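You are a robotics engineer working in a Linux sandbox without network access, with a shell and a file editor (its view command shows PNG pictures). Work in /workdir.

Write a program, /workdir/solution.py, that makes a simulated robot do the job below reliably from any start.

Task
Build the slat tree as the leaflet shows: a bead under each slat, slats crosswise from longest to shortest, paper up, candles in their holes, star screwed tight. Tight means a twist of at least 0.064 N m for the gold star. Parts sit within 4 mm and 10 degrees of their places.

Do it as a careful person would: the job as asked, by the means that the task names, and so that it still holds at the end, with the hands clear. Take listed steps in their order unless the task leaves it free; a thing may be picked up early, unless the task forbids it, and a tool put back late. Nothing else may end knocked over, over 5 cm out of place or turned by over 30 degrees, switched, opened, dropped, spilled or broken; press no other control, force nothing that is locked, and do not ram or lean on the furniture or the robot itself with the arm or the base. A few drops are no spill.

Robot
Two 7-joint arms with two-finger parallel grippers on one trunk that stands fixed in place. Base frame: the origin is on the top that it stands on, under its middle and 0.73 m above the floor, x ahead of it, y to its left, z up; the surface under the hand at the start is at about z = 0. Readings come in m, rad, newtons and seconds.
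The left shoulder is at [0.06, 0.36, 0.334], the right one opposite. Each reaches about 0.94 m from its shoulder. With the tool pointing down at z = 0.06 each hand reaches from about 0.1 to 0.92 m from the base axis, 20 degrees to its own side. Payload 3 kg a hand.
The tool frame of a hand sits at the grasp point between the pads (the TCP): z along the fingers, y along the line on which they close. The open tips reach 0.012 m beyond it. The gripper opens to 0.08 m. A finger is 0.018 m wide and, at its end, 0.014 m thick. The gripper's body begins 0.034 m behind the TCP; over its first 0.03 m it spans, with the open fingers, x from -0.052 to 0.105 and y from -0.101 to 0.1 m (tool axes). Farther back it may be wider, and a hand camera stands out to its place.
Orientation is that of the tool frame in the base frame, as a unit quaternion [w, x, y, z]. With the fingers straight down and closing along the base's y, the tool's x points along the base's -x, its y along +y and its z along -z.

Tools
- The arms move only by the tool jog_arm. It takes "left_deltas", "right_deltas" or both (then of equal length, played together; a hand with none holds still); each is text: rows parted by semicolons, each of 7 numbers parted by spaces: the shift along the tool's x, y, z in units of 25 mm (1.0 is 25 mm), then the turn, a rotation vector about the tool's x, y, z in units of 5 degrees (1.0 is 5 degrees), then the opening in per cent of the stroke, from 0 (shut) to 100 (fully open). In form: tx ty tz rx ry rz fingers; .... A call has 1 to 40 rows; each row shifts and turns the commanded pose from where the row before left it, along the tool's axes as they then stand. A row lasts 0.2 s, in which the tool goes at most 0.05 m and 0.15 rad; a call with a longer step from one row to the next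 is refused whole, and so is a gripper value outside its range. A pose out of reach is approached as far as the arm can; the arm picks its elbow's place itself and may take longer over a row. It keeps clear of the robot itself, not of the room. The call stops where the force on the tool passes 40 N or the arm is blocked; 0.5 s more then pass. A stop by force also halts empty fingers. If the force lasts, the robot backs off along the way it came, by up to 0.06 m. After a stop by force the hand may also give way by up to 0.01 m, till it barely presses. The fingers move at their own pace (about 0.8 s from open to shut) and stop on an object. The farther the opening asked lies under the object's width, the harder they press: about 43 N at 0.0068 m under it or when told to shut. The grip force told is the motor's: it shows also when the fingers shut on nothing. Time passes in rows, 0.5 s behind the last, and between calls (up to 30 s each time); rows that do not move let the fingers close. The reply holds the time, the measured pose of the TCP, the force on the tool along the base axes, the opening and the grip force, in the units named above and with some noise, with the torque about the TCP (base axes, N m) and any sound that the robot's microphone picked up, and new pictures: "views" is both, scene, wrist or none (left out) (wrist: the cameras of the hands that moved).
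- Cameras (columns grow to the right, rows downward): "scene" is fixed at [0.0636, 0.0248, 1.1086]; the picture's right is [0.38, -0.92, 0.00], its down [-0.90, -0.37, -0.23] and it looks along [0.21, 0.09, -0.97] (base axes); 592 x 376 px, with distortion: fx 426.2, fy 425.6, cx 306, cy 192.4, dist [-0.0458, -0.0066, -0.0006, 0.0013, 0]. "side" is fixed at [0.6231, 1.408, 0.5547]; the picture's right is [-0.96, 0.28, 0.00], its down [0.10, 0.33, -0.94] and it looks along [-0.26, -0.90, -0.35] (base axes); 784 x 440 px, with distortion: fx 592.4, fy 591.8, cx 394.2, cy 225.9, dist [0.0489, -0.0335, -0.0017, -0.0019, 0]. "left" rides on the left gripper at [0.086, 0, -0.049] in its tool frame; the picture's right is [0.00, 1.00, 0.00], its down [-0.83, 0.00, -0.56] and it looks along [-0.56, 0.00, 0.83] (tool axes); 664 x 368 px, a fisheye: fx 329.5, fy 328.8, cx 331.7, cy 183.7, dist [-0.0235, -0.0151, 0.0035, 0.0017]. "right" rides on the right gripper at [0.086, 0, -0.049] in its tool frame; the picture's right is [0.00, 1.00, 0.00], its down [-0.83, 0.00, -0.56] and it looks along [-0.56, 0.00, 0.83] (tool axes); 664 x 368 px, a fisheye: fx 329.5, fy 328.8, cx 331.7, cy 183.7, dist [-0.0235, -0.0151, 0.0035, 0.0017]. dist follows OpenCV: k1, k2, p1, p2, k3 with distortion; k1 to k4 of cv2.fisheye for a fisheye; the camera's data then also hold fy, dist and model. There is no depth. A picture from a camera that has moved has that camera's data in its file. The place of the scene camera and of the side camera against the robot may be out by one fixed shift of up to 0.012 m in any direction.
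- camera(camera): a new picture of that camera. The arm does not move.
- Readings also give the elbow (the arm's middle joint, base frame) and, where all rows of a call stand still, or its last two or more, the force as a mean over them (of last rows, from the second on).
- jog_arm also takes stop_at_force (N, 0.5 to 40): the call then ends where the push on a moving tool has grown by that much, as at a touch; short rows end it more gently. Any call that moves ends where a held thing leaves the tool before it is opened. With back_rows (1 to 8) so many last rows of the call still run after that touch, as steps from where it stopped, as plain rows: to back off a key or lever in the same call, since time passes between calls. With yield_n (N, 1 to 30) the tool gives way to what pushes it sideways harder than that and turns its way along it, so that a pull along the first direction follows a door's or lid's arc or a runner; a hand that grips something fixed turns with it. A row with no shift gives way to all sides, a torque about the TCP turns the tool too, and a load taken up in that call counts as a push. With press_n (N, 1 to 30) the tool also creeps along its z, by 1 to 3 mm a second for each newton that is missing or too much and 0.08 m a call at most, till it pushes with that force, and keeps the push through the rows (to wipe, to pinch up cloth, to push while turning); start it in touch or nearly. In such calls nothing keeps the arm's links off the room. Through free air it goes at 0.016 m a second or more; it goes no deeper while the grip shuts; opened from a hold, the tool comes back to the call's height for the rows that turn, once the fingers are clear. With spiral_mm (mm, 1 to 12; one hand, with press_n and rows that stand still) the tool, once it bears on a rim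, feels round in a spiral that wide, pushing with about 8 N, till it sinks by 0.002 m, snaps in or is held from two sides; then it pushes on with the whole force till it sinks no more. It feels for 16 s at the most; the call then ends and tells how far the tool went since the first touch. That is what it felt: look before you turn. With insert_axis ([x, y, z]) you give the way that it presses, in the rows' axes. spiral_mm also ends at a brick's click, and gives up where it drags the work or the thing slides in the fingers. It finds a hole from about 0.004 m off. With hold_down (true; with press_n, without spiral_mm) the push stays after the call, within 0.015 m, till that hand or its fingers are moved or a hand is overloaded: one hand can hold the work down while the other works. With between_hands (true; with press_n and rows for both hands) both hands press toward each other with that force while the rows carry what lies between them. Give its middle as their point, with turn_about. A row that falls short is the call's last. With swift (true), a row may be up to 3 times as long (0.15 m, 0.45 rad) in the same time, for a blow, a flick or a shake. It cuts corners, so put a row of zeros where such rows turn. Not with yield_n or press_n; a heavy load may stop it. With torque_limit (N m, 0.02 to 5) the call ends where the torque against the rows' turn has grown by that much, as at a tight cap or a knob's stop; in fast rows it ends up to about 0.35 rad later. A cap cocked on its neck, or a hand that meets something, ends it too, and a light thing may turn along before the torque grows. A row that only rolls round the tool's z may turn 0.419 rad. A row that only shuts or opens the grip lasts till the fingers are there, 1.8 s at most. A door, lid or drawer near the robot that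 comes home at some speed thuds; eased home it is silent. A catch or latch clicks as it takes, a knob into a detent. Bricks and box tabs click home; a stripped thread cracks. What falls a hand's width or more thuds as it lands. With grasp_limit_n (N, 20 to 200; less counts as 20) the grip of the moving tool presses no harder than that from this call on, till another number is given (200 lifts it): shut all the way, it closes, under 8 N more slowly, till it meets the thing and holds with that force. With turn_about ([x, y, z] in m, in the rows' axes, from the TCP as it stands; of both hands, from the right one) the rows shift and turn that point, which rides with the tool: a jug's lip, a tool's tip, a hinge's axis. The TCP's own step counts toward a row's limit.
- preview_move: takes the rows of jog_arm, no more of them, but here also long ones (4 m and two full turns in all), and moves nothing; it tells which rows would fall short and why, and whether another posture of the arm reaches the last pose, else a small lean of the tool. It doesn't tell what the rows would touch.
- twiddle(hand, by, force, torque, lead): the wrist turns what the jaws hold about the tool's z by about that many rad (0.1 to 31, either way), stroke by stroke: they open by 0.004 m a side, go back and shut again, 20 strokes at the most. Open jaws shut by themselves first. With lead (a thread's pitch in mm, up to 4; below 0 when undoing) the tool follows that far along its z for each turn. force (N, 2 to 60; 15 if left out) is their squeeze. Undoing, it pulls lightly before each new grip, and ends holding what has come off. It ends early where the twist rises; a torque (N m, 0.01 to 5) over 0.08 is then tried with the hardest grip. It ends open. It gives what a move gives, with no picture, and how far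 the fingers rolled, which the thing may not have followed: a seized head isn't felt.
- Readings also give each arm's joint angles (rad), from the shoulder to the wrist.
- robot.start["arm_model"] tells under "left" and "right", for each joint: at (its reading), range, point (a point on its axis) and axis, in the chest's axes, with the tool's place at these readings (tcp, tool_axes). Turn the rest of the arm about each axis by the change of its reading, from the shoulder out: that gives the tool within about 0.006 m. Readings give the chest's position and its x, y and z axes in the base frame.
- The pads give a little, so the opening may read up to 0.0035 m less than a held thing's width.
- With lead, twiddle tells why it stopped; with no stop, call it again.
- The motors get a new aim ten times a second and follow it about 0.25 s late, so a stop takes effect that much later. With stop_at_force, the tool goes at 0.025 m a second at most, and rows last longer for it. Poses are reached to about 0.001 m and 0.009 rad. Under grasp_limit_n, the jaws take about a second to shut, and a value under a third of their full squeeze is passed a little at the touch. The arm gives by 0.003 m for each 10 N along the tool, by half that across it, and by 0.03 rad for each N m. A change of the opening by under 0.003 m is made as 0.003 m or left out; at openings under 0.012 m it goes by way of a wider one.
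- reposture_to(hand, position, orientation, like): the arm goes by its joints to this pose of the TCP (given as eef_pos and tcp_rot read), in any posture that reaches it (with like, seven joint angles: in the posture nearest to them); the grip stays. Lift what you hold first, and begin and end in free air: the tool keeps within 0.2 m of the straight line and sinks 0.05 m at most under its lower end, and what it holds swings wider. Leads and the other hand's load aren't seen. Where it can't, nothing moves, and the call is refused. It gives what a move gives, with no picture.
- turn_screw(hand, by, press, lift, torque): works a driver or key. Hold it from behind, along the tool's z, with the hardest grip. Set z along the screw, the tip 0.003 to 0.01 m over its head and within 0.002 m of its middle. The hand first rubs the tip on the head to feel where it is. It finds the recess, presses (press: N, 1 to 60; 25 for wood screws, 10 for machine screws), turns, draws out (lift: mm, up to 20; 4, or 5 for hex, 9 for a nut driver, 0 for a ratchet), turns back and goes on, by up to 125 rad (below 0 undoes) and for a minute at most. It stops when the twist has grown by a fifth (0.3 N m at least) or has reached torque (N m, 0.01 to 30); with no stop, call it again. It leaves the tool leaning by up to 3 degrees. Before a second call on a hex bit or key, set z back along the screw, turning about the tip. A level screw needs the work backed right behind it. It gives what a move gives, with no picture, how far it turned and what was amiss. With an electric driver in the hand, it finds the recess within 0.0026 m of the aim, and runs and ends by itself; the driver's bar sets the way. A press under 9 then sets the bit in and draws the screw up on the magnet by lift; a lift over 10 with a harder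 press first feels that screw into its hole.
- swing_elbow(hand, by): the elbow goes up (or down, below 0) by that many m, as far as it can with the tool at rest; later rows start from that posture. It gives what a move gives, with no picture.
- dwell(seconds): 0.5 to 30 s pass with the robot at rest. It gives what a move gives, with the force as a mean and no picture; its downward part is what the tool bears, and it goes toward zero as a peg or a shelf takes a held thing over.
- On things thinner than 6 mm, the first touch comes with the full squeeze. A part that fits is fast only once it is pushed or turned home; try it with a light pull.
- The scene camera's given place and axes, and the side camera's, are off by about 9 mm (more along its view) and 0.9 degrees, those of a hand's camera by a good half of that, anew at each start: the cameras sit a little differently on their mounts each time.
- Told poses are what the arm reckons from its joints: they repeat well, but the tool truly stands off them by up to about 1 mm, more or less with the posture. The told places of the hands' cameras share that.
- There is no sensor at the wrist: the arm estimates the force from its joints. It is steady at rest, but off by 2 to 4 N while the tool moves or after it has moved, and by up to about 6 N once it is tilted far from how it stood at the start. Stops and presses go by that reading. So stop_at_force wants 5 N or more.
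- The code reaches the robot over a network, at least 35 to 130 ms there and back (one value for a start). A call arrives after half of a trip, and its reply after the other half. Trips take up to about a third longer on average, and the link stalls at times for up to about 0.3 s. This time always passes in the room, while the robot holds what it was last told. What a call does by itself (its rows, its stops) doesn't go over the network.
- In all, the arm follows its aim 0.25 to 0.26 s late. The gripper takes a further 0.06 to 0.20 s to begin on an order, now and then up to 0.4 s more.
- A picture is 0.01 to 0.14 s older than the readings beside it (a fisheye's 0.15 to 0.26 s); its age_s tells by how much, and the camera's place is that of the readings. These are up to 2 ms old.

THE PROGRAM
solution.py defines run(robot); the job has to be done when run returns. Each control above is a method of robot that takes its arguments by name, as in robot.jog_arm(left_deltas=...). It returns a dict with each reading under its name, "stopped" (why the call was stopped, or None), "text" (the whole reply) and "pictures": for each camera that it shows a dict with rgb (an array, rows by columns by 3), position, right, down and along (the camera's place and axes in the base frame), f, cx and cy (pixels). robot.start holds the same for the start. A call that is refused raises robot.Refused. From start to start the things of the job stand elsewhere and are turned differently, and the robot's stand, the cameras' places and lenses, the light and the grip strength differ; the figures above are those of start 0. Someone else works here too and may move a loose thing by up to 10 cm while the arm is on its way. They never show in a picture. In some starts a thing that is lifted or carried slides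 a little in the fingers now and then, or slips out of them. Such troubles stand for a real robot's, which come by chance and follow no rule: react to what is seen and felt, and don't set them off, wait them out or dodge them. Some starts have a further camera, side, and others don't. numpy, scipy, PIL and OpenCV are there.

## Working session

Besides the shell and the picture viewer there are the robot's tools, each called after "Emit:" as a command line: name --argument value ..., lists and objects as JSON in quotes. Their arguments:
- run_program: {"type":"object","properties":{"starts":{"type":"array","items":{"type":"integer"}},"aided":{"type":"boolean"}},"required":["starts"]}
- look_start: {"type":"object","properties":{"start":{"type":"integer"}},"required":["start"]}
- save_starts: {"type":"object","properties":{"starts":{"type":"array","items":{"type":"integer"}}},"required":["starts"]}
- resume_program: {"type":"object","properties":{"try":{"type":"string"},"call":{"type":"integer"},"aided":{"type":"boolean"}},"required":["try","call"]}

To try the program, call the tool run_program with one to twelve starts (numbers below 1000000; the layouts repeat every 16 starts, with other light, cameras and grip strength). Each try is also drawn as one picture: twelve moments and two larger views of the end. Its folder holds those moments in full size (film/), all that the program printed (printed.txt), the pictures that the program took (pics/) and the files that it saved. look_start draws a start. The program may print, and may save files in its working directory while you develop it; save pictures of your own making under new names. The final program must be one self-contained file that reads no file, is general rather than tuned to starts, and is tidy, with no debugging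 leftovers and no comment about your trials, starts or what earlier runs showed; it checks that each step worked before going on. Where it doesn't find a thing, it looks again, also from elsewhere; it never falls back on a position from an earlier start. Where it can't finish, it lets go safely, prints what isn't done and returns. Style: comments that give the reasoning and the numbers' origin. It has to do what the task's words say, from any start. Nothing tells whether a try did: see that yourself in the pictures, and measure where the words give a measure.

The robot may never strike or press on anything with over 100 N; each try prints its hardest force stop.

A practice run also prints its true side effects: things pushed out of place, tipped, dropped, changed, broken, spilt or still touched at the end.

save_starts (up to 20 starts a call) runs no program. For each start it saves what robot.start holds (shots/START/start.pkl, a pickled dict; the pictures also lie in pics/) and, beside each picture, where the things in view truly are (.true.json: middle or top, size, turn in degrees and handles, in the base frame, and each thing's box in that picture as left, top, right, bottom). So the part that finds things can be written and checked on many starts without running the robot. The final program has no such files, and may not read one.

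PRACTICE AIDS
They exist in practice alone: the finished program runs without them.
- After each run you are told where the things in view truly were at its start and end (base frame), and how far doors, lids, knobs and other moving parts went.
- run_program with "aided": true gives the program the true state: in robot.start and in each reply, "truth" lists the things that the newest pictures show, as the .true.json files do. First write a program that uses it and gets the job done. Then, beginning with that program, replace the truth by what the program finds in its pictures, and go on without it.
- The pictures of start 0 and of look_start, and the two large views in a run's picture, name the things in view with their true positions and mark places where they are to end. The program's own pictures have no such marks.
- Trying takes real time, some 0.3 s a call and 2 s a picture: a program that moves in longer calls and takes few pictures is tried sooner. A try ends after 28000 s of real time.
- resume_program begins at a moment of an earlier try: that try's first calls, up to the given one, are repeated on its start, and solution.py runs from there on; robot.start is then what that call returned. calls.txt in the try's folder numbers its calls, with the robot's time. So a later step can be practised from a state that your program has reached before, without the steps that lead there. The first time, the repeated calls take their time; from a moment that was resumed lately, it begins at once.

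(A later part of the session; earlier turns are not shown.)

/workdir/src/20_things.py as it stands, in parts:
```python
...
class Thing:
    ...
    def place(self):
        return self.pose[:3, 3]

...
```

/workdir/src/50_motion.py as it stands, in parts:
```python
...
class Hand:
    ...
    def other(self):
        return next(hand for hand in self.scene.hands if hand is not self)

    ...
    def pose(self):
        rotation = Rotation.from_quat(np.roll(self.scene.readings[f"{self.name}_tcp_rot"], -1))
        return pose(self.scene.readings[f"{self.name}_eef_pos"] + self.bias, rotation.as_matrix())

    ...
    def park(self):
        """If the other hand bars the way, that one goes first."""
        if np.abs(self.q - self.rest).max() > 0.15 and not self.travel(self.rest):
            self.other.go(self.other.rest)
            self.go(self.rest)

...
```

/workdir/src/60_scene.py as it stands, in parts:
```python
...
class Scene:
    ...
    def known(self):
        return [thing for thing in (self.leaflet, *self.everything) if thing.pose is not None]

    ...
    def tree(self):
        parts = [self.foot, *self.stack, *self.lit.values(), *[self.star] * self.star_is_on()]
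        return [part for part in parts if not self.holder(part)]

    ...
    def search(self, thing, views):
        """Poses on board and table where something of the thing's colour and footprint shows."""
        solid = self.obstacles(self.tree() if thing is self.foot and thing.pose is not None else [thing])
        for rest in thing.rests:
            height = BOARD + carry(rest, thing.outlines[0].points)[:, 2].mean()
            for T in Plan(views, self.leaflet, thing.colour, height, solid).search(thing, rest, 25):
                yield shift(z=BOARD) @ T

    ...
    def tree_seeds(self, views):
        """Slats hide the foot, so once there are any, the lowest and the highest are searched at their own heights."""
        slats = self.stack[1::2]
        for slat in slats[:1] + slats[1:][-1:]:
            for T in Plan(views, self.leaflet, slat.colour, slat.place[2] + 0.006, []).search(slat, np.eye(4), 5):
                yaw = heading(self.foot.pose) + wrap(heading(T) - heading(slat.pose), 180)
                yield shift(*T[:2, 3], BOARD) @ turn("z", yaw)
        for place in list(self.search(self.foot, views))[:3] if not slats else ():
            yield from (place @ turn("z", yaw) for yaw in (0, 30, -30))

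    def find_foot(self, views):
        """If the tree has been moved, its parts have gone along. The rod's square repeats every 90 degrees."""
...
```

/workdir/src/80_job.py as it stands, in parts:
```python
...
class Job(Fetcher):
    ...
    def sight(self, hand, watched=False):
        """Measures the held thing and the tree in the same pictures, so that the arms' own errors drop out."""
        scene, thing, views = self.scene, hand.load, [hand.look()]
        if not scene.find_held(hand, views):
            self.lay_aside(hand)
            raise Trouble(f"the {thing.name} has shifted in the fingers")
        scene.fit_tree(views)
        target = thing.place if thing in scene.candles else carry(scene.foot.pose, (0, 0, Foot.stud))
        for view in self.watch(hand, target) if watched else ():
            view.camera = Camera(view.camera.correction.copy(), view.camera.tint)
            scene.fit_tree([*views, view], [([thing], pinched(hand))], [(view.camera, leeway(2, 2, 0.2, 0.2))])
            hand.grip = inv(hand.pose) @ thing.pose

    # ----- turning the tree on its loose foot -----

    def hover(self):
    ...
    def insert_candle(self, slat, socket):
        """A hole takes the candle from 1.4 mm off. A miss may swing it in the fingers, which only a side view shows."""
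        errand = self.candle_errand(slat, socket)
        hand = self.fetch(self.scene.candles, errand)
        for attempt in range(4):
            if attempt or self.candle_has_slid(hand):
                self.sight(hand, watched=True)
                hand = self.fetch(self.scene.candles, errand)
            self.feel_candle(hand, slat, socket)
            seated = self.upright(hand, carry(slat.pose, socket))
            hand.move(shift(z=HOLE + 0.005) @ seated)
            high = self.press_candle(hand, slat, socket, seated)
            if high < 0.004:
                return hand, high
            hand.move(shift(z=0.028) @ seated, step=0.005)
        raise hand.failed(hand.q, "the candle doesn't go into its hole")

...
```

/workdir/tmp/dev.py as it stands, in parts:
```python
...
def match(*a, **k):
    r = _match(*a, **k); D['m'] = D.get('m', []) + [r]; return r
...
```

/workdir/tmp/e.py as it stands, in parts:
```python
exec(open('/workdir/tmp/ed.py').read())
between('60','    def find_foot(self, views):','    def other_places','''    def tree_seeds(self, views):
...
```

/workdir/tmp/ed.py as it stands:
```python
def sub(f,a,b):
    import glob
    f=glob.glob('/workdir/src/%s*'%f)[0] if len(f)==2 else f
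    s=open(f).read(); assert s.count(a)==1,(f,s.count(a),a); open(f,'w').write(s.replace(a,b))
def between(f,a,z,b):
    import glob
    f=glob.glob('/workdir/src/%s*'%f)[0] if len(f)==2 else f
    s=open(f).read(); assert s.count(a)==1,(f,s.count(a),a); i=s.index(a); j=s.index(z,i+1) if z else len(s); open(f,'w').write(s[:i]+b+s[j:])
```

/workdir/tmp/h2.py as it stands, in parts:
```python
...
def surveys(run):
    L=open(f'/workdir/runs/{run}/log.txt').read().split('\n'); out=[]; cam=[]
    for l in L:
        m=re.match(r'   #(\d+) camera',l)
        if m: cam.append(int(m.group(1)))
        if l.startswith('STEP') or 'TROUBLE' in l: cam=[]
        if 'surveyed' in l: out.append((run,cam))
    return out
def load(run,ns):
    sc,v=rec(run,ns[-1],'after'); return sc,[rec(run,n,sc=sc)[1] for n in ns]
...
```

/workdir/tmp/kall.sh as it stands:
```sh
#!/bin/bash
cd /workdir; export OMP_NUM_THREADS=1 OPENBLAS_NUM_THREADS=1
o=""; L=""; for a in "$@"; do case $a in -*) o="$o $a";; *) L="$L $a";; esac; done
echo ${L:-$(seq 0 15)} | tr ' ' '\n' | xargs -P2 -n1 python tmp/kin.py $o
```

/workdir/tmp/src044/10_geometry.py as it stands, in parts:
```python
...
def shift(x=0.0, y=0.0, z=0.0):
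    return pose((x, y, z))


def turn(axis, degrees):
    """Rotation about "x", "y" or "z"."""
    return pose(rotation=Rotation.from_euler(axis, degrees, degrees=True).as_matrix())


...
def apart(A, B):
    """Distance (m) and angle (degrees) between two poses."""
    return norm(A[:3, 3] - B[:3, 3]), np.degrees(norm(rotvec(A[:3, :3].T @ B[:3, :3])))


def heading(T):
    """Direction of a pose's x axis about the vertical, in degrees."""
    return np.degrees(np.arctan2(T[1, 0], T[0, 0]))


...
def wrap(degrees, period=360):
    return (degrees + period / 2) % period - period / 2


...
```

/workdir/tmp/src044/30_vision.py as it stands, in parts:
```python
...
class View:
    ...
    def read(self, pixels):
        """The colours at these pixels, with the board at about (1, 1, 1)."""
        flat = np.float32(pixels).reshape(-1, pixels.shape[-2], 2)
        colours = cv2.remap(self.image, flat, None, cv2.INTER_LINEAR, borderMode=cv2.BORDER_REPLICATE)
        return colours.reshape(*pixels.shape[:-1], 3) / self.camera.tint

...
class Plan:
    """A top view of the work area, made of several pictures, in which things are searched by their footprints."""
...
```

```bash
cd /workdir && python - <<'E'
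exec(open('tmp/ed.py').read())
sub('80','''            hand.grip = inv(hand.pose) @ thing.pose

''','''            hand.grip = inv(hand.pose) @ thing.pose
            hand.other.park()  # near by, it would make the robot shorten this hand's moves

''')
sub('80','''            self.sight(hand, watched=True)
            hand.other.park()
''','''            self.sight(hand, watched=True)
''')
sub('60','''the lowest and the highest are searched at their own heights."""
        slats = self.stack[1::2]
        for slat in slats[:1] + slats[1:][-1:]:
            for T in Plan(views, self.leaflet, slat.colour, slat.place[2] + 0.006, []).search(slat, np.eye(4), 5):''','''the two longest are searched at their own heights."""
        slats = self.stack[1::2]
        for slat in slats[:2]:
            for T in Plan(views, self.leaflet, slat.colour, slat.place[2] + 0.006, []).search(slat, np.eye(4), 3):''')
E
cat > tmp/t5.py <<'E'
exec(open('/workdir/tmp/h2.py').read().split("def one")[0])
run=sys.argv[1]; k=int(sys.argv[2])
_,ns=surveys(run)[k]
for d,yaw in (((.05,0),25),((-.03,.08),-10),((0,-.1),0),((.01,.01),5)):
    sc,V=load(run,ns); V=V[-8:]
    true=sc.foot.pose.copy()
    M=shift(*d)@pose(sc.foot.place)@turn('z',yaw)@inv(pose(sc.foot.place))
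    parts=sc.tree()
    for p in parts: p.pose=M@p.pose
    print(len(parts),[ (np.round((s[:3,3]-true[:3,3])*1000),round(wrap(heading(s)-heading(true),360))) for s in sc.tree_seeds(V)])
    try:
        sc.find_foot(V); print('ok',apart(true,sc.foot.pose), match(sc.tree(),V,sc.known()))
    except Trouble as e: print('FAIL',e)
E
python tmp/t5.py 044_start96 -1
```

```text
20 [(array([ 1.,  1., -1.]), 0), (array([ 1., 24., -1.]), 0), (array([ -2., -19.,  -1.]), 0), (array([ 1.,  1., -1.]), 2), (array([-4., 24., -1.]), 92), (array([-19.,   4.,  -1.]), 2)]
ok (np.float64(0.0007191416355920255), np.float64(0.28692387701425304)) Match(share=np.float64(0.817769771277325), seen=np.float64(1.9268977355872043), whole=np.False_)
20 [(array([ 1.,  1., -1.]), 0), (array([ 1., 24., -1.]), 0), (array([ -2., -19.,  -1.]), 0), (array([ 1.,  1., -1.]), 2), (array([-4., 24., -1.]), -88), (array([-19.,   4.,  -1.]), 2)]
ok (np.float64(0.0007191416355923813), np.float64(0.2869238770139068)) Match(share=np.float64(0.817769771277325), seen=np.float64(1.9268977355872043), whole=np.False_)
20 [(array([ 1.,  1., -1.]), 0), (array([ 1., 24., -1.]), 0), (array([ -2., -19.,  -1.]), 0), (array([ 1.,  1., -1.]), 2), (array([-4., 24., -1.]), -88), (array([-19.,   4.,  -1.]), 2)]
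ok (np.float64(0.0007191416355923365), np.float64(0.28692387701382005)) Match(share=np.float64(0.817769771277325), seen=np.float64(1.9268977355872043), whole=np.False_)
20 [(array([ 1.,  1., -1.]), 0), (array([ 1., 24., -1.]), 0), (array([ -2., -19.,  -1.]), 0), (array([ 1.,  1., -1.]), 2), (array([-4., 24., -1.]), 92), (array([-19.,   4.,  -1.]), 2)]
ok (np.float64(0.00011737705779343882), np.float64(1.061532692939596)) Match(share=np.float64(0.8241414851846558), seen=np.float64(1.9282713816723858), whole=np.False_)
```

```bash
cd /workdir && cat src/30_vision.py; cat tmp/v.py
```

```text
# ---------------------------------------------------------------------------------------------
# Pictures, and fitting the things' outlines to the edges in them
# ---------------------------------------------------------------------------------------------

# The materials' R, G and B as multiples of the work board's, measured in the hand cameras' pictures.
COLOURS = {"green": (0.43, 0.84, 0.68), "red": (1.03, 0.4, 0.47), "gold": (1.06, 0.98, 0.52),
           "wood": (1.2, 1.06, 0.88), "white": (1.59, 1.67, 1.88), "wax": (1.59, 1.67, 1.88)}
# From a camera's told pose to its true one, and the colour in which it shows the board.
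Camera = collections.namedtuple("Camera", "correction tint")


class View:
    """One picture of a hand camera. `mount` is its told pose; `blockers` is what of the robot may hide things."""

    def __init__(self, picture, camera, blockers):
        axes = np.array([picture["right"], picture["down"], picture["along"]]).T
        self.mount = pose(picture["position"], Rotation.from_matrix(axes).as_matrix())
        self.camera, self.blockers = camera, blockers
        self.focal, self.centre = np.array([picture["f"], picture["fy"]]), np.array([picture["cx"], picture["cy"]])
        self.lens = np.r_[picture["dist"][::-1], 1]
        self.size = np.array(picture["rgb"].shape[1::-1])
        self.image = cv2.GaussianBlur(np.float32(picture["rgb"] / np.median(picture["rgb"][::4, ::4, 1])), (0, 0), 0.6)

    @property
    def pose(self):
        return self.mount @ self.camera.correction

    def read(self, pixels):
        """The colours at these pixels, with the board at about (1, 1, 1)."""
        flat = np.float32(pixels).reshape(-1, pixels.shape[-2], 2)
        colours = cv2.remap(self.image, flat, None, cv2.INTER_LINEAR, borderMode=cv2.BORDER_REPLICATE)
        return colours.reshape(*pixels.shape[:-1], 3) / self.camera.tint

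    def project(self, points):
        T = self.pose
        local = (points - T[:3, 3]) @ T[:3, :3]
        out = norm(local[..., :2], axis=-1, keepdims=True) + 1e-12
        theta = np.minimum(np.arctan2(out, local[..., 2:]), 1.4)
        return self.centre + self.focal * local[..., :2] / out * theta * np.polyval(self.lens, theta ** 2)

    def shows(self, pixels):
        """Inside the picture and inside the fisheye's circle, which ends at about one focal length."""
        inside = ((pixels > 2) & (pixels < self.size - 3)).all(-1)
        return inside & (norm((pixels - self.centre) / self.focal, axis=-1) < 0.97)


def contrasts(outline):
    """Two sets of weights on R, G and B whose sums fall where the outline's material ends; a third tells its hue.

    On white that is plain brightness; wax in the shade is no brighter than wood, but bluer. Else the first sum is 0
    on the material in any shade and below 0 on the board, so that a dark side face makes no edge against the top.
    The depth of the colour tells it from the black fingers, and under a sheen. A hole may be dark or show bare wood.
    """
    colour, nothing = unit(COLOURS[outline.colour]), np.zeros(3)
    shaded, depth = unit(colour * colour.sum() - 1), unit(colour - 0.95 * colour.mean())
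    plain = {"wax": (-0.4, -1, 2), "white": colour / 1.5, "wood": shaded}
    if outline.colour in plain:
        return np.array([plain[outline.colour], nothing, nothing])
    white = unit(COLOURS["white"])
    hue = colour - (colour @ white) * white
    return np.array([(depth, colour / 2), (shaded, depth)][outline.kind != "hole"] + (hue / (hue @ hue),))


Marks = collections.namedtuple("Marks", "points pixels normals slopes weights kinds total")


def marks(thing, view, others):
    """Points on the thing's outlines that should show as edges, with their normals (away from the material)."""
    eye = view.pose[:3, 3]
    parts, cones = [], []
    for outline in thing.outlines:
        loop = carry(thing.pose, outline.points)
        if outline.kind == "solid":
            local = (loop - eye) @ pointing(eye, unit(loop - eye).mean(0))[:3, :3]
            flat = np.float32(local[:, :2] / np.abs(local[:, 2:]))
            loop = loop[cv2.convexHull(flat[:, None], returnPoints=False)[:, 0]]
        sides = np.roll(loop, -1, axis=0) - loop
        facing = outline.kind == "solid" or unit(np.cross(sides[0], sides[1])) @ unit(eye - loop.mean(0)) > 0.2
        outward = unit(np.cross(loop - eye, sides))
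        outward *= -np.sign(outward @ (loop.mean(0) - eye))[:, None]
        # One mark for every 3 px, but fewer on long sides, so that a slat's short ends count too.
        rays, distances = unit(loop - eye), norm(loop - eye, axis=1)
        arcs = 2 * np.arcsin(norm(rays - np.roll(rays, -1, axis=0), axis=1) / 2) + 1e-9
        counts = np.cumsum(np.r_[0, np.minimum(arcs * view.focal[0] / 3, np.maximum(arcs * view.focal[0] / 12, 20))])
        index, shares = np.divmod(np.interp(np.arange(0.5, counts[-1] * facing), counts, np.arange(len(counts))), 1)
        index = index.astype(int)
        before = distances[index] * np.sin(shares * arcs[index])
        after = np.roll(distances, -1)[index] * np.sin((1 - shares) * arcs[index])
        shares = before / (before + after)  # even steps in the picture, by the law of sines
        hole = outline.kind == "hole"
        parts.append((loop[index] + shares[:, None] * sides[index], sides[index], outward[index] * (-1 if hole else 1),
                      np.tile(contrasts(outline), (len(index), 1, 1)),
                      np.full(len(index), "hole" if hole else outline.colour)))
        if not hole:
            cones.append((outward, norm(loop.mean(0) - eye), outline.colour))
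    points, sides, outward, weights, kinds = (np.concatenate(column) for column in zip(*parts))

    # An edge doesn't show where something hides it, or where its own colour lies beside it.
    beside = points + outward * norm(points - eye, axis=1, keepdims=True) * 2 / view.focal[0] - eye
    keep = np.ones(len(points), bool)
    for planes, distance, colour in cones:
        covered = ((beside @ planes.T).max(axis=1) < 0) & (kinds != "hole")
        keep &= ~(covered & ((kinds == colour) | (norm(points - eye, axis=1) > distance)))
    total = keep.sum()
    pixels = view.project(points)
    keep &= view.shows(pixels)
    others = [other for other in others if other is not thing]
    alike = [box for other in others if other.colour == thing.colour != "white" for box in other.body()]
    keep[keep] = ~hidden(eye, eye + 3 * beside[keep], alike)
    nearer = points + 0.003 * unit(eye - points)
    keep[keep] = ~hidden(eye, nearer[keep], view.blockers + [box for other in others for box in other.body()])

    points, pixels = points[keep], pixels[keep]
    slopes = (view.project(points[:, None] + 1e-5 * np.eye(3)) - pixels[:, None]) / 1e-5
    normals = unit(np.einsum("nij,ni->nj", slopes, sides[keep])[:, ::-1] * [1, -1])
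    slopes = np.einsum("nij,nj->ni", slopes, normals)
    signs = np.sign((slopes * outward[keep]).sum(axis=1, keepdims=True))
    return Marks(points, pixels, normals * signs, slopes * signs, weights[keep], kinds[keep], total)


def edges(found, view, reach):
    """For each mark, how many px along its normal the material ends (nan if not within `reach`)."""
    if not len(found.points):
        return np.zeros(0)
    blur = max(0.8, reach / 5)
    steps = np.arange(-int(2 * reach + 6 * blur + 4), int(2 * reach + 6 * blur + 4) + 1) / 2
    normals = found.normals[:, None]
    lines = found.pixels[:, None] + steps[:, None] * normals
    colours = np.mean([view.read(lines + along * normals[..., ::-1] * [1, -1]) for along in (-1, 0, 1)], axis=0)
    profiles = found.weights @ colours.transpose(0, 2, 1)
    profiles[:, 2] /= norm(colours, axis=-1) + 0.1  # the hue: 1 on the material, 0 on white
    inner, outer = (np.roll(profiles, side * int(2 * blur + 3), axis=-1) for side in (1, -1))
    # The slopes, scaled to the height of a step that the lens has blurred by about 1 px. Noise is about 0.02.
    drops = -ndimage.gaussian_filter1d(profiles[:, :2], 2 * blur, order=1, mode="nearest") * 5 * np.hypot(blur, 1.1)
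    peaks = (drops > np.roll(drops, 1, axis=-1)) & (drops >= np.roll(drops, -1, axis=-1)) & (drops > 0.07)
    peaks[:, 0] &= inner[:, 0] > 0.55 * outer[:, 0]
    peaks[:, 1] &= (outer[:, 2] < 0.7 * inner[:, 2]) | (found.kinds == "hole")[:, None]
    peaks &= (((inner[:, 2] > 0.15) | (inner[:, 2] == 0)) & (np.abs(steps) <= reach) & view.shows(lines))[:, None]
    merits = peaks * np.sqrt(np.abs(drops)) * np.exp(-0.7 * (steps / reach) ** 2)
    which, best = np.divmod(merits.reshape(len(lines), -1).argmax(axis=1), len(steps))
    a, b, c = (drops[np.arange(len(best)), which, np.clip(best + i, 0, len(steps) - 1)] for i in (-1, 0, 1))
    return np.where(peaks.any(axis=(1, 2)), steps[best] + 0.25 * (a - c) / (a - 2 * b + c - 1e-9), np.nan)


def leeway(sideways, height, tilt, yaw, T=np.eye(4)):
    """How far a pose may be off along and about T's x, y and z: standard deviations in mm and degrees."""
    shifts, turns = np.r_[np.broadcast_to(sideways, 2), height] / 1000, np.radians(np.r_[np.broadcast_to(tilt, 2), yaw])
    return block_diag(T[:3, :3] * shifts, T[:3, :3] * turns)


STANDING = leeway(20, 0.1, 0.1, 30)
UPRIGHT = leeway(3, 2, 2, 10)
LEANING = leeway(20, 6, 25, 30)
Match = collections.namedtuple("Match", "share seen whole")


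def fit(groups, views, others=(), reach=10, mounts=()):
    """Moves groups (things, leeway) onto their edges, by robust Gauss-Newton over a narrowing search.

    A thing may be in several groups, and cameras are fitted too if `mounts` lists them as (camera, leeway).
    Edges may also lie about a third of a pixel in or out in each view, since blur lets the brighter side grow.
    """
    things = list({thing: None for group, _ in groups for thing in group})
    sigmas = block_diag(*(spread for _, spread in (*groups, *mounts)), 0.3 * np.eye(2 * len(views)))
    state, first_bias = np.zeros(len(sigmas)), 6 * (len(groups) + len(mounts))
    for span in (reach, reach, max(reach / 2, 3), max(reach / 4, 3), 2.5, 2):
        rows, misses = [], []
        for thing, (v, view) in itertools.product(things, enumerate(views)):
            found = marks(thing, view, others)
            offsets = edges(found, view, span)
            good = np.isfinite(offsets)
            points, slopes, T = found.points[good], found.slopes[good], view.pose
            row = np.zeros((len(points), len(sigmas)))
            for g, (group, _) in enumerate(groups):
                if thing in group:
                    row[:, 6 * g:6 * g + 6] = np.c_[slopes, np.cross(points - group[0].place, slopes)]
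            for c, (camera, _) in enumerate(mounts, len(groups)):
                if camera is view.camera:
                    moments = np.cross(points - T[:3, 3], slopes)
                    row[:, 6 * c:6 * c + 6] = -np.c_[slopes @ T[:3, :3], moments @ T[:3, :3]]
            bias = first_bias + 2 * v + (found.weights[good, 0].sum(axis=1) > 1)
            row[np.arange(len(points)), bias] = 1
            rows.append(row)
            misses.append(offsets[good] - state[bias])
        J, miss, step = np.concatenate(rows) @ sigmas, np.concatenate(misses), np.zeros(len(sigmas))
        for scale in (span, span / 2, span / 3, span / 3):
            weighted = J.T / (1 + ((miss - J @ step) / scale) ** 2) ** 2 / max(1, span / 5) ** 2
            step = np.linalg.solve(weighted @ J + np.eye(len(step)), weighted @ miss - np.linalg.solve(sigmas, state))
        step = sigmas @ step
        state += step
        for g, (group, _) in enumerate(groups):
            pivot = pose(group[0].place)
            for thing in group:
                thing.pose = pivot @ twist(step[6 * g:6 * g + 6]) @ inv(pivot) @ thing.pose
        for c, (camera, _) in enumerate(mounts, len(groups)):
            camera.correction[:] = camera.correction @ twist(step[6 * c:6 * c + 6])


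def match(things, views, others=()):
    """The share of the marks that have their edge within 1.2 px + 0.5 mm, and how many whole outlines' worth show.

    A thing's small features, a hole or a flame, tell it from tape and other look-alikes. So they count about
    as much as the rest, and `whole` tells whether they are in view.
    """
    hits, count, seen, whole = 0, 0, 0, True
    for thing in things:
        found = [marks(thing, view, others) for view in views]
        good = np.concatenate([np.abs(edges(some, view, 4)) < 1.2 + 0.0005 * norm(some.slopes, axis=1)
                               for some, view in zip(found, views)])
        labels = np.concatenate([some.kinds for some in found])
        _, kinds, counts = np.unique(labels, return_inverse=True, return_counts=True)
        hits += len(good) * np.average(good, weights=1 / (counts[kinds] + 10)) if len(good) else 0
        count += len(good)
        seen += sum(len(some.points) / max(some.total, 1) for some in found) / len(things)
        whole &= (counts > 5).sum() == len({(outline.kind == "hole", outline.colour) for outline in thing.outlines})
    return Match(hits / (count + 2), seen, whole)


def sweep(thing, view, shifts):
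    """The thing's pose after whichever of the shifts puts the most contrast across its outlines."""
    found = marks(thing, view, ())
    pixels = view.project(found.points + shifts[:, None])
    inside, outside = ((view.read(pixels + side * found.normals) * found.weights[:, 0]).sum(-1) for side in (-5, 5))
    return pose(shifts[np.argmax((np.clip(inside - outside, -0.5, 0.5) * view.shows(pixels)).sum(axis=1))]) @ thing.pose


class Plan:
    """A top view of the work area, made of several pictures, in which things are searched by their footprints."""
    cell = 0.0025

    def __init__(self, views, leaflet, colour, height, known):
        self.corner = np.r_[-0.05, leaflet.place[1] - 0.7]
        x, y = np.meshgrid(*(self.corner[i] + self.cell * np.arange(count) for i, count in enumerate((310, 540))))
        points = np.dstack([x, y, np.full_like(x, height)])

        def hue(rgb):  # brightness counts little, since shade changes it
            logs = np.log(np.asarray(rgb) + 0.1)
            return logs - 0.8 * logs.mean(axis=-1, keepdims=True) - 0.2 * np.log(1.1)

        wanted, total, count = hue(COLOURS[colour]), 0, 0
        for view in views:
            pixels, eye, coarse = view.project(points), view.pose[:3, 3], points[2::5, 2::5]
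            behind = hidden(eye, coarse.reshape(-1, 3), view.blockers + known).reshape(coarse.shape[:2])
            weight = view.shows(pixels) * ~behind.repeat(5, 0).repeat(5, 1) / ((points - eye) ** 2).sum(axis=-1)
            hues = hue(view.read(pixels))
            hues /= np.maximum(hues @ wanted / (wanted @ wanted), 1)[..., None]  # a deeper colour is as good
            total += weight * np.maximum(1 - norm(hues - wanted, axis=-1) / norm(wanted), 0)
            count += weight
        self.likeness = np.float32(total / (count + 0.1))

    def search(self, thing, rest, count):
        """The best few places for the thing, lying as in `rest`: its colour inside the footprint and none around."""
        best, yaws = np.zeros_like(self.likeness), np.zeros_like(self.likeness)
        shapes = [carry(rest, outline.points) for outline in thing.outlines if outline.colour == thing.colour]
        half = int(norm(np.concatenate(shapes)[:, :2], axis=1).max() / self.cell) + 5
        for yaw in thing.yaws:
            inside = np.zeros((2 * half + 1, 2 * half + 1), np.float32)
            for shape in shapes:
                corners = (carry(turn("z", yaw), shape)[:, :2] / self.cell + half) * 16
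                cv2.fillConvexPoly(inside, cv2.convexHull(np.int32(corners)), 1, shift=4)
            around = cv2.dilate(inside, np.ones((7, 7))) - inside
            kernel = inside / inside.sum() - around / around.sum()
            score = cv2.filter2D(self.likeness, -1, kernel, borderType=cv2.BORDER_CONSTANT)
            yaws[score > best] = yaw
            best = np.maximum(best, score)
        for _ in range(count):
            row, column = np.unravel_index(np.argmax(best), best.shape)
            if best[row, column] > 0.06:
                yield shift(*self.corner + self.cell * np.array([column, row])) @ turn("z", yaws[row, column]) @ rest
            cv2.circle(best, (int(column), int(row)), 8, 0, -1)
import glob,pickle,json,time,sys
exec(''.join(open(f).read() for f in sorted(glob.glob('/workdir/src/*.py'))))
np.set_printoptions(precision=2,suppress=True,linewidth=200)
class FakeRobot:
    class Refused(Exception): pass
    def __init__(s,layout=0): s.start=pickle.load(open('/workdir/shots/%d/start.pkl'%layout,'rb'))
_p=FakeRobot().start
MOUNT=inv(pose(_p['left_eef_pos'],Rotation.from_quat(np.roll(_p['left_tcp_rot'],-1)).as_matrix()))@pose(_p['pictures']['left']['position'],Rotation.from_matrix(np.array([_p['pictures']['left'][k] for k in('right','down','along')]).T).as_matrix())
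def loadview(sc,f,gap=.08):
    d=pickle.load(open(f,'rb')); (k,p),=d['pictures'].items(); h=sc.hands[k=='right']
    C=pose(p['position'],Rotation.from_matrix(np.array([p['right'],p['down'],p['along']]).T).as_matrix())
    T=C@inv(MOUNT); r={}
    for hh,TT,q in ((h,T,h.arm.postures(T[None])[0][0,0]),(h.other,h.other.arm.tools(h.other.rest[None])[0],h.other.rest)):
        r.update({hh.name+'_eef_pos':TT[:3,3],hh.name+'_tcp_rot':np.roll(Rotation.from_matrix(TT[:3,:3]).as_quat(),1),hh.name+'_finger_gap':gap,hh.name+'_joint angles':q})
    sc.readings=r; v=h.view(p); v.rgb=p['rgb']; v.d=d; v.name=f.split('/')[-1][:-4]; v.hand=h; return v
def draw(view,things,others=(),z=2,crop=None):
    im=cv2.resize(view.rgb[:,:,::-1],None,fx=z,fy=z,interpolation=cv2.INTER_CUBIC); P=[]
    for t in things:
        m=marks(t,view,others); o=edges(m,view,4); ok=np.abs(o)<1.2+.0005*norm(m.slopes,axis=1); P+=list(m.pixels)
        for p,g in zip(m.pixels,ok): cv2.circle(im,tuple(((p+.5)*z*16-8).astype(int)),16,(255,255,0) if g else (255,0,255),-1,cv2.LINE_AA,4)
    if crop:
        c=(np.min(P,0)+np.max(P,0))/2*z if P else np.array([300,200])*z; im=cv2.getRectSubPix(im,crop,tuple(map(float,c)))
    cv2.putText(im,view.name,(5,15),0,.5,(0,255,255)); return im
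def sheet(ims,cols,out='/workdir/tmp/a.png'):
    while len(ims)%cols: ims.append(0*ims[0])
    cv2.imwrite(out,np.vstack([np.hstack(ims[i:i+cols]) for i in range(0,len(ims),cols)]))
def truth(layout):
    seen={}
    for f in glob.glob(f'/workdir/shots/{layout}/pics/*.true.json'):
        for t in json.load(open(f))['things']: seen[(t['name'],tuple(t.get('centre',t.get('top',[]))))]=t
    return list(seen.values())
NAMES={'longest':0,'extra long':1,'long':2,'medium':3,'short':4,'shortest':5}
def truethings(layout):
    B,S,C=[],[],[]
    for t in truth(layout):
        c=np.array(t['centre']); n=t['name']
        if 'bead' in n: x=Bead(pose(c)); B.append(x)
        elif 'slat' in n: x=Slat(t['size'][0],pose(c)@turn('z',t['yaw'])); S.append(x)
        elif 'candle' in n: x=Candle(pose(c-[0,0,.0245])); C.append(x)
        x.true=t
    return B,sorted(S,key=lambda s:-s.length),sorted(C,key=lambda s:-s.place[1])
def survey(s):
    sc=Scene(FakeRobot(s%16)); return sc,{n:loadview(sc,f'/workdir/runs/026_start{s}/{n}.pkl') for n in 'L0 R0 L1 L2 L3 L4 R1 R2 R3 R4'.split()}
def cams(sc): return ' '.join(str(np.r_[h.camera.correction[:3,3]*1000,np.degrees(rotvec(h.camera.correction))]) for h in sc.hands)
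def residuals(t,views,others,reach=4):
    R=[]
    for v in views:
        m=marks(t,v,others); o=edges(m,v,reach); P=carry(inv(t.pose),m.points); n=unit(m.slopes)@t.pose[:3,:3]
        R.append(np.c_[P*1000,n,o,o/norm(m.slopes,axis=1)*1000,m.weights.sum(1)>1])
    return np.concatenate(R)
def rep(name,R,**sel):
    print(name,*['| %s n%d f%.2f %.2fpx %.2fmm sd%.2f'%(k,m.sum(),np.isfinite(R[m,6]).mean(),np.nanmedian(R[m,6]),np.nanmedian(R[m,7]),1.48*np.nanmedian(np.abs(R[m,6]-np.nanmedian(R[m,6])))) for k,m in sel.items() if m.sum()>3])
def close(f,gap=.044):
    sc=Scene(FakeRobot(0)); w=pickle.load(open('/workdir/tmp/W.pkl','rb'))[0]
    for h,c in zip(sc.hands,w['cal']): h.camera.correction[:]=c
    v=loadview(sc,f'/workdir/runs/{f[:3]}_start0/{f[4:]}.pkl',gap); T=[]
    for n,p in v.d.get('things',[]):
        T.append(Slat(int(n.split()[0])/1000,p) if 'slat' in n else dict(bead=Bead,foot=Foot,rack=Rack,candle=Candle,star=Star)[n](p))
    return v,T
def rect(v,T,xs,ys,z,res=.0001):
    x,y=np.meshgrid(np.arange(*xs,res),np.arange(*ys,res)); return np.uint8(np.clip(v.read(v.project(carry(T,np.dstack([x,y,0*x+z]))))*150,0,255))[:,:,::-1].copy()
def tune(build,x0,cases,rounds=6,reach=4):
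    """cases: (thing, leeway, views, others). joint GN on dims (mm) + poses"""
    x=np.array(x0,float); base=[c[0].pose.copy() for c in cases]
    for it in range(rounds):
        rows=[];miss=[];n=len(x)+6*len(cases); prior=np.zeros(n); pr=np.zeros(n); pr[:len(x)]=1/1.5**2; prior[:len(x)]=x-x0
        for i,(t,lw,views,oth) in enumerate(cases):
            sl=slice(len(x)+6*i,len(x)+6*i+6); pr[sl]=1/np.diag(lw)**2; prior[sl]=np.r_[t.place-base[i][:3,3],rotvec(t.pose@inv(base[i]))]
            for v in views:
                t.outlines=build(*x/1000); m=marks(t,v,oth); o=edges(m,v,reach if it>1 else 2*reach); g=np.isfinite(o)
                if g.sum()<3: continue
                J=np.zeros((len(o),n)); J[:,sl]=np.c_[m.slopes,np.cross(m.points-t.place,m.slopes)]
                for k in range(len(x)):
                    y=x.copy(); y[k]+=.02; t.outlines=build(*y/1000); m2=marks(t,v,oth)
                    if not len(m2.pixels): continue
                    j=norm(m.pixels[:,None]-m2.pixels,axis=2).argmin(1); d=((m2.pixels[j]-m.pixels)*m.normals).sum(1); J[:,k]=np.where(norm(m2.pixels[j]-m.pixels,axis=1)<.4,d/.02,0)
                rows.append(J[g]); miss.append(o[g])
        J=np.concatenate(rows); r=np.concatenate(miss); step=np.zeros(n)
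        for s in (4,2,1,1):
            Wt=J.T/(1+((r-J@step)/s)**2)**2; H=Wt@J+np.diag(pr); step=np.linalg.solve(H,Wt@r-pr*prior)
        x+=step[:len(x)]
        for i,(t,*_) in enumerate(cases): P=pose(t.place); t.pose=P@twist(step[len(x)+6*i:][:6])@inv(P)@t.pose; t.outlines=build(*x/1000)
    print(x,'+-',np.sqrt(np.diag(inv(H))[:len(x)]),'mad %.2f'%np.median(abs(r))); 
    for c,b in zip(cases,base): print('   ',c[2][0].name,(c[0].place-b[:3,3])*1000,'%.1f'%apart(c[0].pose,b)[1],'%.2f'%match([c[0]],c[2],c[3]).share)
    return x
_dev=open('/workdir/tmp/dev.py').read(); exec(_dev[_dev.index('def dump_state'):_dev.index('def flush')])
def rec(run,n,when='after',sc=None):
    """recorded view -> scene, view"""
    d=pickle.load(open(glob.glob('/workdir/runs/%s*/v%04d.pkl'%(run,n))[0],'rb')); own=sc is None; sc=sc or Scene(FakeRobot(0))
    if own: load_state(sc,d[when])
    p=dict(d['pic'],rgb=cv2.imdecode(d['png'],1)[:,:,::-1].copy()); h=sc.hands[d['hand']=='right']
    v=View(p,h.camera,d['blockers']); v.rgb=p['rgb']; v.name='%s/%d'%(run,n); v.hand=h; v.d=d; v.truth=d['truth']; return sc,v
def recs(run): return sorted(int(f[-8:-4]) for f in glob.glob('/workdir/runs/%s*/v*.pkl'%run))
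def tru(v,t):
    key=t.name.split()[-1]; c=carry(t.pose,(0,0,.0245 if key=='candle' else 0))
    L=[x for x in v.truth if key in x['name'] and (key!='slat' or abs(x['size'][0]-t.length)<.005)]
    x=min(L,key=lambda x:norm(c-x['centre'])); return c-x['centre'],x
def ckpt(run,n):
    sc=Scene(FakeRobot(0)); load_state(sc,pickle.load(open(glob.glob('/workdir/runs/%s*/ck.pkl'%run)[0],'rb'))[n]); return sc
```

```bash
cd /workdir && cat tmp/dev.py build.sh; awk 'length>120' src/*.py; (time tmp/kall.sh 0 6) 2>&1 | tail -20
```

```text
# ===== dev wrapper =====
import pickle, time, traceback, os
np.set_printoptions(precision=1, suppress=True, linewidth=220)
D = dict(n=0, pend=[], t0=time.time(), truth=None, ck={})
def log(*a): print(*a, file=open('log.txt', 'a'))
def dump_state(sc, job=None):
    E = [sc.leaflet] + sc.everything; ix = lambda t: next(i for i, e in enumerate(E) if e is t)
    return dict(poses=[None if t.pose is None else t.pose.copy() for t in E], stack=[ix(t) for t in sc.stack], lit=[(ix(s), x, ix(c)) for (s, x), c in sc.lit.items()],
                cal=sc.calibrated, bias=[(h.bias.copy(), np.linalg.qr(h.sightings, mode='r')) for h in sc.hands], readings={k: v for k, v in sc.readings.items() if k not in ('pictures', 'text')},
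                hands=[(h.opening, ix(h.load) if h.load else None, h.grip, h.width, h.camera.correction.copy(), h.camera.tint.copy()) for h in sc.hands],
                job={k: v for k, v in vars(job).items() if k not in ('scene', 'pressed')} if job else {})
def load_state(sc, st):
    E = [sc.leaflet] + sc.everything
    for t, p in zip(E, st['poses']): t.pose = None if p is None else p.copy()
    sc.stack = [E[i] for i in st['stack']]; sc.lit = {(E[s], E[s].sockets[x[0] > 0]): E[c] for s, x, c in [(s, (float(x[0]),), c) for s, x, c in st['lit']]}; sc.calibrated = st['cal']; sc.readings = st['readings']
    for h, (o, l, g, w, c, t) in zip(sc.hands, st['hands']):
        h.opening, h.load, h.grip, h.width = o, None if l is None else E[l], g, w; h.camera.correction[:] = c; h.camera.tint[:] = t
    for h, (b, g) in zip(sc.hands, st.get('bias', [])): h.bias, h.sightings = b, g
def flush():
    for rec, view in D['pend']:
        rec.update(after=dump_state(D['sc']), correction=view.camera.correction.copy(), blockers=view.blockers)
        pickle.dump(rec, open('v%04d.pkl' % rec['n'], 'wb'))
    D['pend'] = []
class Proxy:
    def __init__(s, r): s.r = r; s.start = r.start; s.Refused = r.Refused
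    def __getattr__(s, m):
        def f(**k):
            flush(); D['n'] += 1
            try: r = getattr(s.r, m)(**k)
            except s.r.Refused as e: log('   #%d %s REFUSED %s' % (D['n'], m, str(e)[:150]), np.array(k.get('position', 0)) * 1000, np.round(k.get('like', 0), 2).tolist(), 'from', [h.q.round(2).tolist() for h in D['sc'].hands]); raise
            if m == 'camera': D['truth'] = r.get('truth'); log('   #%d camera %s' % (D['n'], k['camera']))
            elif m not in ('dwell', 'preview_move'):
                h = k.get('hand') or ('left' if 'left_deltas' in k else 'right')
                log('   #%d %s %s t=%.0f' % (D['n'], m[:4], h[0], r['clock']), np.array(r[h + '_eef_pos']) * 1000, 'F', np.array(r[h + '_force']), 'Tz %.2f' % r[h + '_wrist_torque'][2], 'gap %.1f' % (r[h + '_finger_gap'] * 1000),
                    *['%s=%s' % (a[:5], b) for a, b in k.items() if a in ('stop_at_force', 'press_n', 'torque_limit')], ('STOP ' + r['stopped'][:110]) if r['stopped'] else '', r.get('heard') or '')
            return r
        return f
def err(t):
    if not D['truth'] or t.pose is None: return ''
    key = t.name.split()[-1]; c = carry(t.pose, (0, 0, .0245 if key == 'candle' else 0))
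    L = [x for x in D['truth'] if key in x['name'] and (key != 'slat' or abs(x['size'][0] - t.length) < .005)]
    if not L: return ''
    x = min(L, key=lambda x: norm(c - x['centre']))
    return 'ERR %s tilt %.0f/%s' % ((c - x['centre']) * 1000, angle(t.pose[:3, 2], UP), x['tilt']) + (' yaw %.1f' % wrap(heading(t.pose) - x['yaw'], 180) if key == 'slat' else '')
def wrapm(cls, name, after=None, before=None):
    g = getattr(cls, name)
    def f(s, *a, **k):
        if before: before(s, *a, **k)
        t = time.time(); r = g(s, *a, **k)
        if after: after(s, r, time.time() - t, *a, **k)
        return r
    setattr(cls, name, f)
_match = match
def match(*a, **k):
    r = _match(*a, **k); D['m'] = D.get('m', []) + [r]; return r
def shares(): m, D['m'] = D.get('m', []), []; return ' '.join('%.2f/%.2f' % x[:2] for x in m[:8]) + ('..%d' % len(m) if len(m) > 8 else '')
def told(s, r, dt, thing, *a, **k): log('     fit', thing.name, r, shares(), '' if thing.pose is None else '%s h%.1f' % (thing.place * 1000, heading(thing.pose)), err(thing))
wrapm(Scene, 'choose', told, lambda *a, **k: shares()); wrapm(Scene, 'confirm', told, lambda *a, **k: shares())
def viewed(h, view, dt, p):
    q = {k: v for k, v in p.items() if k != 'rgb'}
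    D['pend'].append((dict(n=D['n'], hand=h.name, pic=q, png=cv2.imencode('.png', p['rgb'][:, :, ::-1])[1], before=dump_state(h.scene), truth=D['truth']), view))
wrapm(Hand, 'view', viewed)
wrapm(Fetcher, 'best_way', lambda s, r, dt, thing, *a, **k: log('     way', thing.name, '%.1fs' % dt, r and '%s cost %.1f grasp %.1f lean %.0f yaw %.0f' % (r.hand.name, r.cost, r.grasp.cost, angle(-r.pick.tool[:3, 2], UP), heading(r.pick.tool @ turn('z', 180)))))
wrapm(Job, 'swivel', before=lambda s, by: log('  == swivel', by))
for _n in ('lay_aside', 'hand_over', 'unblock', 'push'): wrapm(Fetcher, _n, before=lambda s, *a, _n=_n, **k: log('  ==', _n))
wrapm(Scene, 'survey', lambda s, r, dt: log('  surveyed %.0fs missing' % dt, [t.name for t in s.missing()], len(s.stack), len(s.lit)))
def stepped(job):
    D['ck'][D['n']] = dump_state(job.scene, job); pickle.dump(D['ck'], open('ck.pkl', 'wb'))
    log('STEP', len(job.scene.stack), len(job.scene.lit), 'call', D['n'], 't=%.0f' % job.scene.readings['clock'], 'real %.0f cpu %.0f' % (time.time() - D['t0'], time.process_time()))
    if len(job.scene.stack) + len(job.scene.lit) >= STOP: raise SystemExit
wrapm(Job, 'step', before=stepped)
def treed(s, r, dt, views, *a, **k):
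    h = next((h for h in s.hands if h.load), None); x = ''
    if h: x = 'held-rod(tool) %s grip %s' % (h.pose[:3, :3].T @ ((h.load.place - carry(s.foot.pose, (0, 0, .2))) * [1000, 1000, 0]), (inv(h.pose) @ h.load.pose)[:3, 3] * 1000)
    if s.star_is_on(): x += ' star %s' % ((inv(s.foot.pose) @ s.star.pose)[:3, 3] * 1000) + ' h%.0f' % heading(s.star.pose)
    log('     tree', len(views), shares(), s.foot.place * 1000, 'h%.1f tilt %.2f' % (heading(s.foot.pose), angle(s.foot.pose[:3, 2], UP)), x)
wrapm(Scene, 'fit_tree', treed, lambda *a, **k: shares())
wrapm(Hand, 'move', lambda h, r, dt, *g, **k: g and log('       off', (h.pose[:3, 3] - g[-1][:3, 3]) * 1000, '%.1f' % apart(h.pose, g[-1])[1], 'roll %.0f' % h.roll))
def camlog(s, *a, **k): log('     cams', *[np.r_[h.camera.correction[:3, 3] * 1000, np.degrees(rotvec(h.camera.correction)) * 10] for h in s.hands], s.foot.place * 1000, 'bias', *[h.bias * 1000 for h in s.hands])
wrapm(Scene, 'calibrate_closely', camlog, camlog)
wrapm(Job, 'press_candle', lambda s, r, dt, *a: log('     pressed %.1f' % (r * 1000)))
_ji = Job.__init__
def _jinit(s, sc):
    _ji(s, sc)
    if RESUME:
        s.pressed = set(sc.lit); s.home = D['job'].get('home'); s.home = heading(s.home) if np.ndim(s.home) else s.home; s.tight = D['job'].get('tight', False)
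Job.__init__ = _jinit
_ti = Trouble.__init__
Trouble.__init__ = lambda s, m: (log('  TROUBLE', m), _ti(s, m))[1]
_si = Scene.__init__
def _sinit(s, robot):
    _si(s, robot); D['sc'] = s
    if RESUME:
        def miss(r):
            if 'left_eef_pos' in robot.start: return abs(pickle.load(open('/workdir/runs/%s/ck.pkl' % r[0], 'rb'))[r[1]]['readings']['clock'] - robot.start['clock'])
            try: return norm(np.array(pickle.load(open('/workdir/runs/%s/v%04d.pkl' % r, 'rb'))['pic']['position']) - list(robot.start['pictures'].values())[0]['position'])
            except OSError: return 9
        r = min(RESUME, key=miss); log('RESUME', r, miss(r))
        st = pickle.load(open('/workdir/runs/%s/ck.pkl' % r[0], 'rb'))[r[1]]; load_state(s, st); D['n'] = r[1]; D['job'] = st['job']
        def skip(*a): del s.survey
        s.survey = skip
Scene.__init__ = _sinit
_run = run
def run(robot):
    if 'arm_model' not in robot.start: robot.start.update({k: v for k, v in pickle.load(open('/workdir/shots/0/start.pkl', 'rb')).items() if k != 'pictures'})
    try: _run(Proxy(robot))
    except SystemExit: pass
    except Exception: log(traceback.format_exc()); print('CRASH', traceback.format_exc()[-600:])
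    flush(); log('END real %.0f cpu %.0f calls %d' % (time.time() - D['t0'], time.process_time(), D['n']))
wrapm(Scene, 'place_tree', lambda s, r, dt, *a: log('     placed', shares(), s.foot.place * 1000, 'h%.1f' % s.tree_heading(), 'true', ['%.0f' % wrap(t['yaw'], 90) for t in D['truth'] or [] if 'slat' in t['name']][:2]), lambda *a: shares())
def felt0(s, hand, slat, socket): D['g'] = hand.grip; D['sl'] = carry(slat.pose, socket)
def felt(s, r, dt, hand, slat, socket):
    R = turn('z', heading(hand.pose))[:3, :3]
    log('     felt foot', (hand.pose[:3, :3] @ (hand.grip - D['g'])[:3, 3]) @ R * 1000, 'hole', (carry(slat.pose, socket) - D['sl']) @ R * 1000)
wrapm(Job, 'feel_candle', felt, felt0)
#!/bin/bash
# build.sh            -> final ; build.sh dev [STOP] [run call]...   (several run/call pairs: picked by robot.start)
cd /workdir; cat src/*.py > solution.py
if [ "$1" = dev ]; then cat tmp/dev.py >> solution.py; echo "STOP = ${2:-99}" >> solution.py; shift; shift; R=""
 while [ -n "$1" ]; do R="$R('$(basename runs/$1*)', $2),"; shift; shift; done; echo "RESUME = [$R]" >> solution.py; fi
python -c "import ast;ast.parse(open('solution.py').read())"
0 t=720 cpu=76 == hand_over star
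6 t=782 cpu=185 take 200 mm slat l lean 37 cost 5.7|== swivel 30 at 0|== swivel -60 at 3|== swivel 90 at 4|== swivel -60 at 6|== hand_over star

real	3m24.094s
user	4m19.537s
sys	0m2.072s
```

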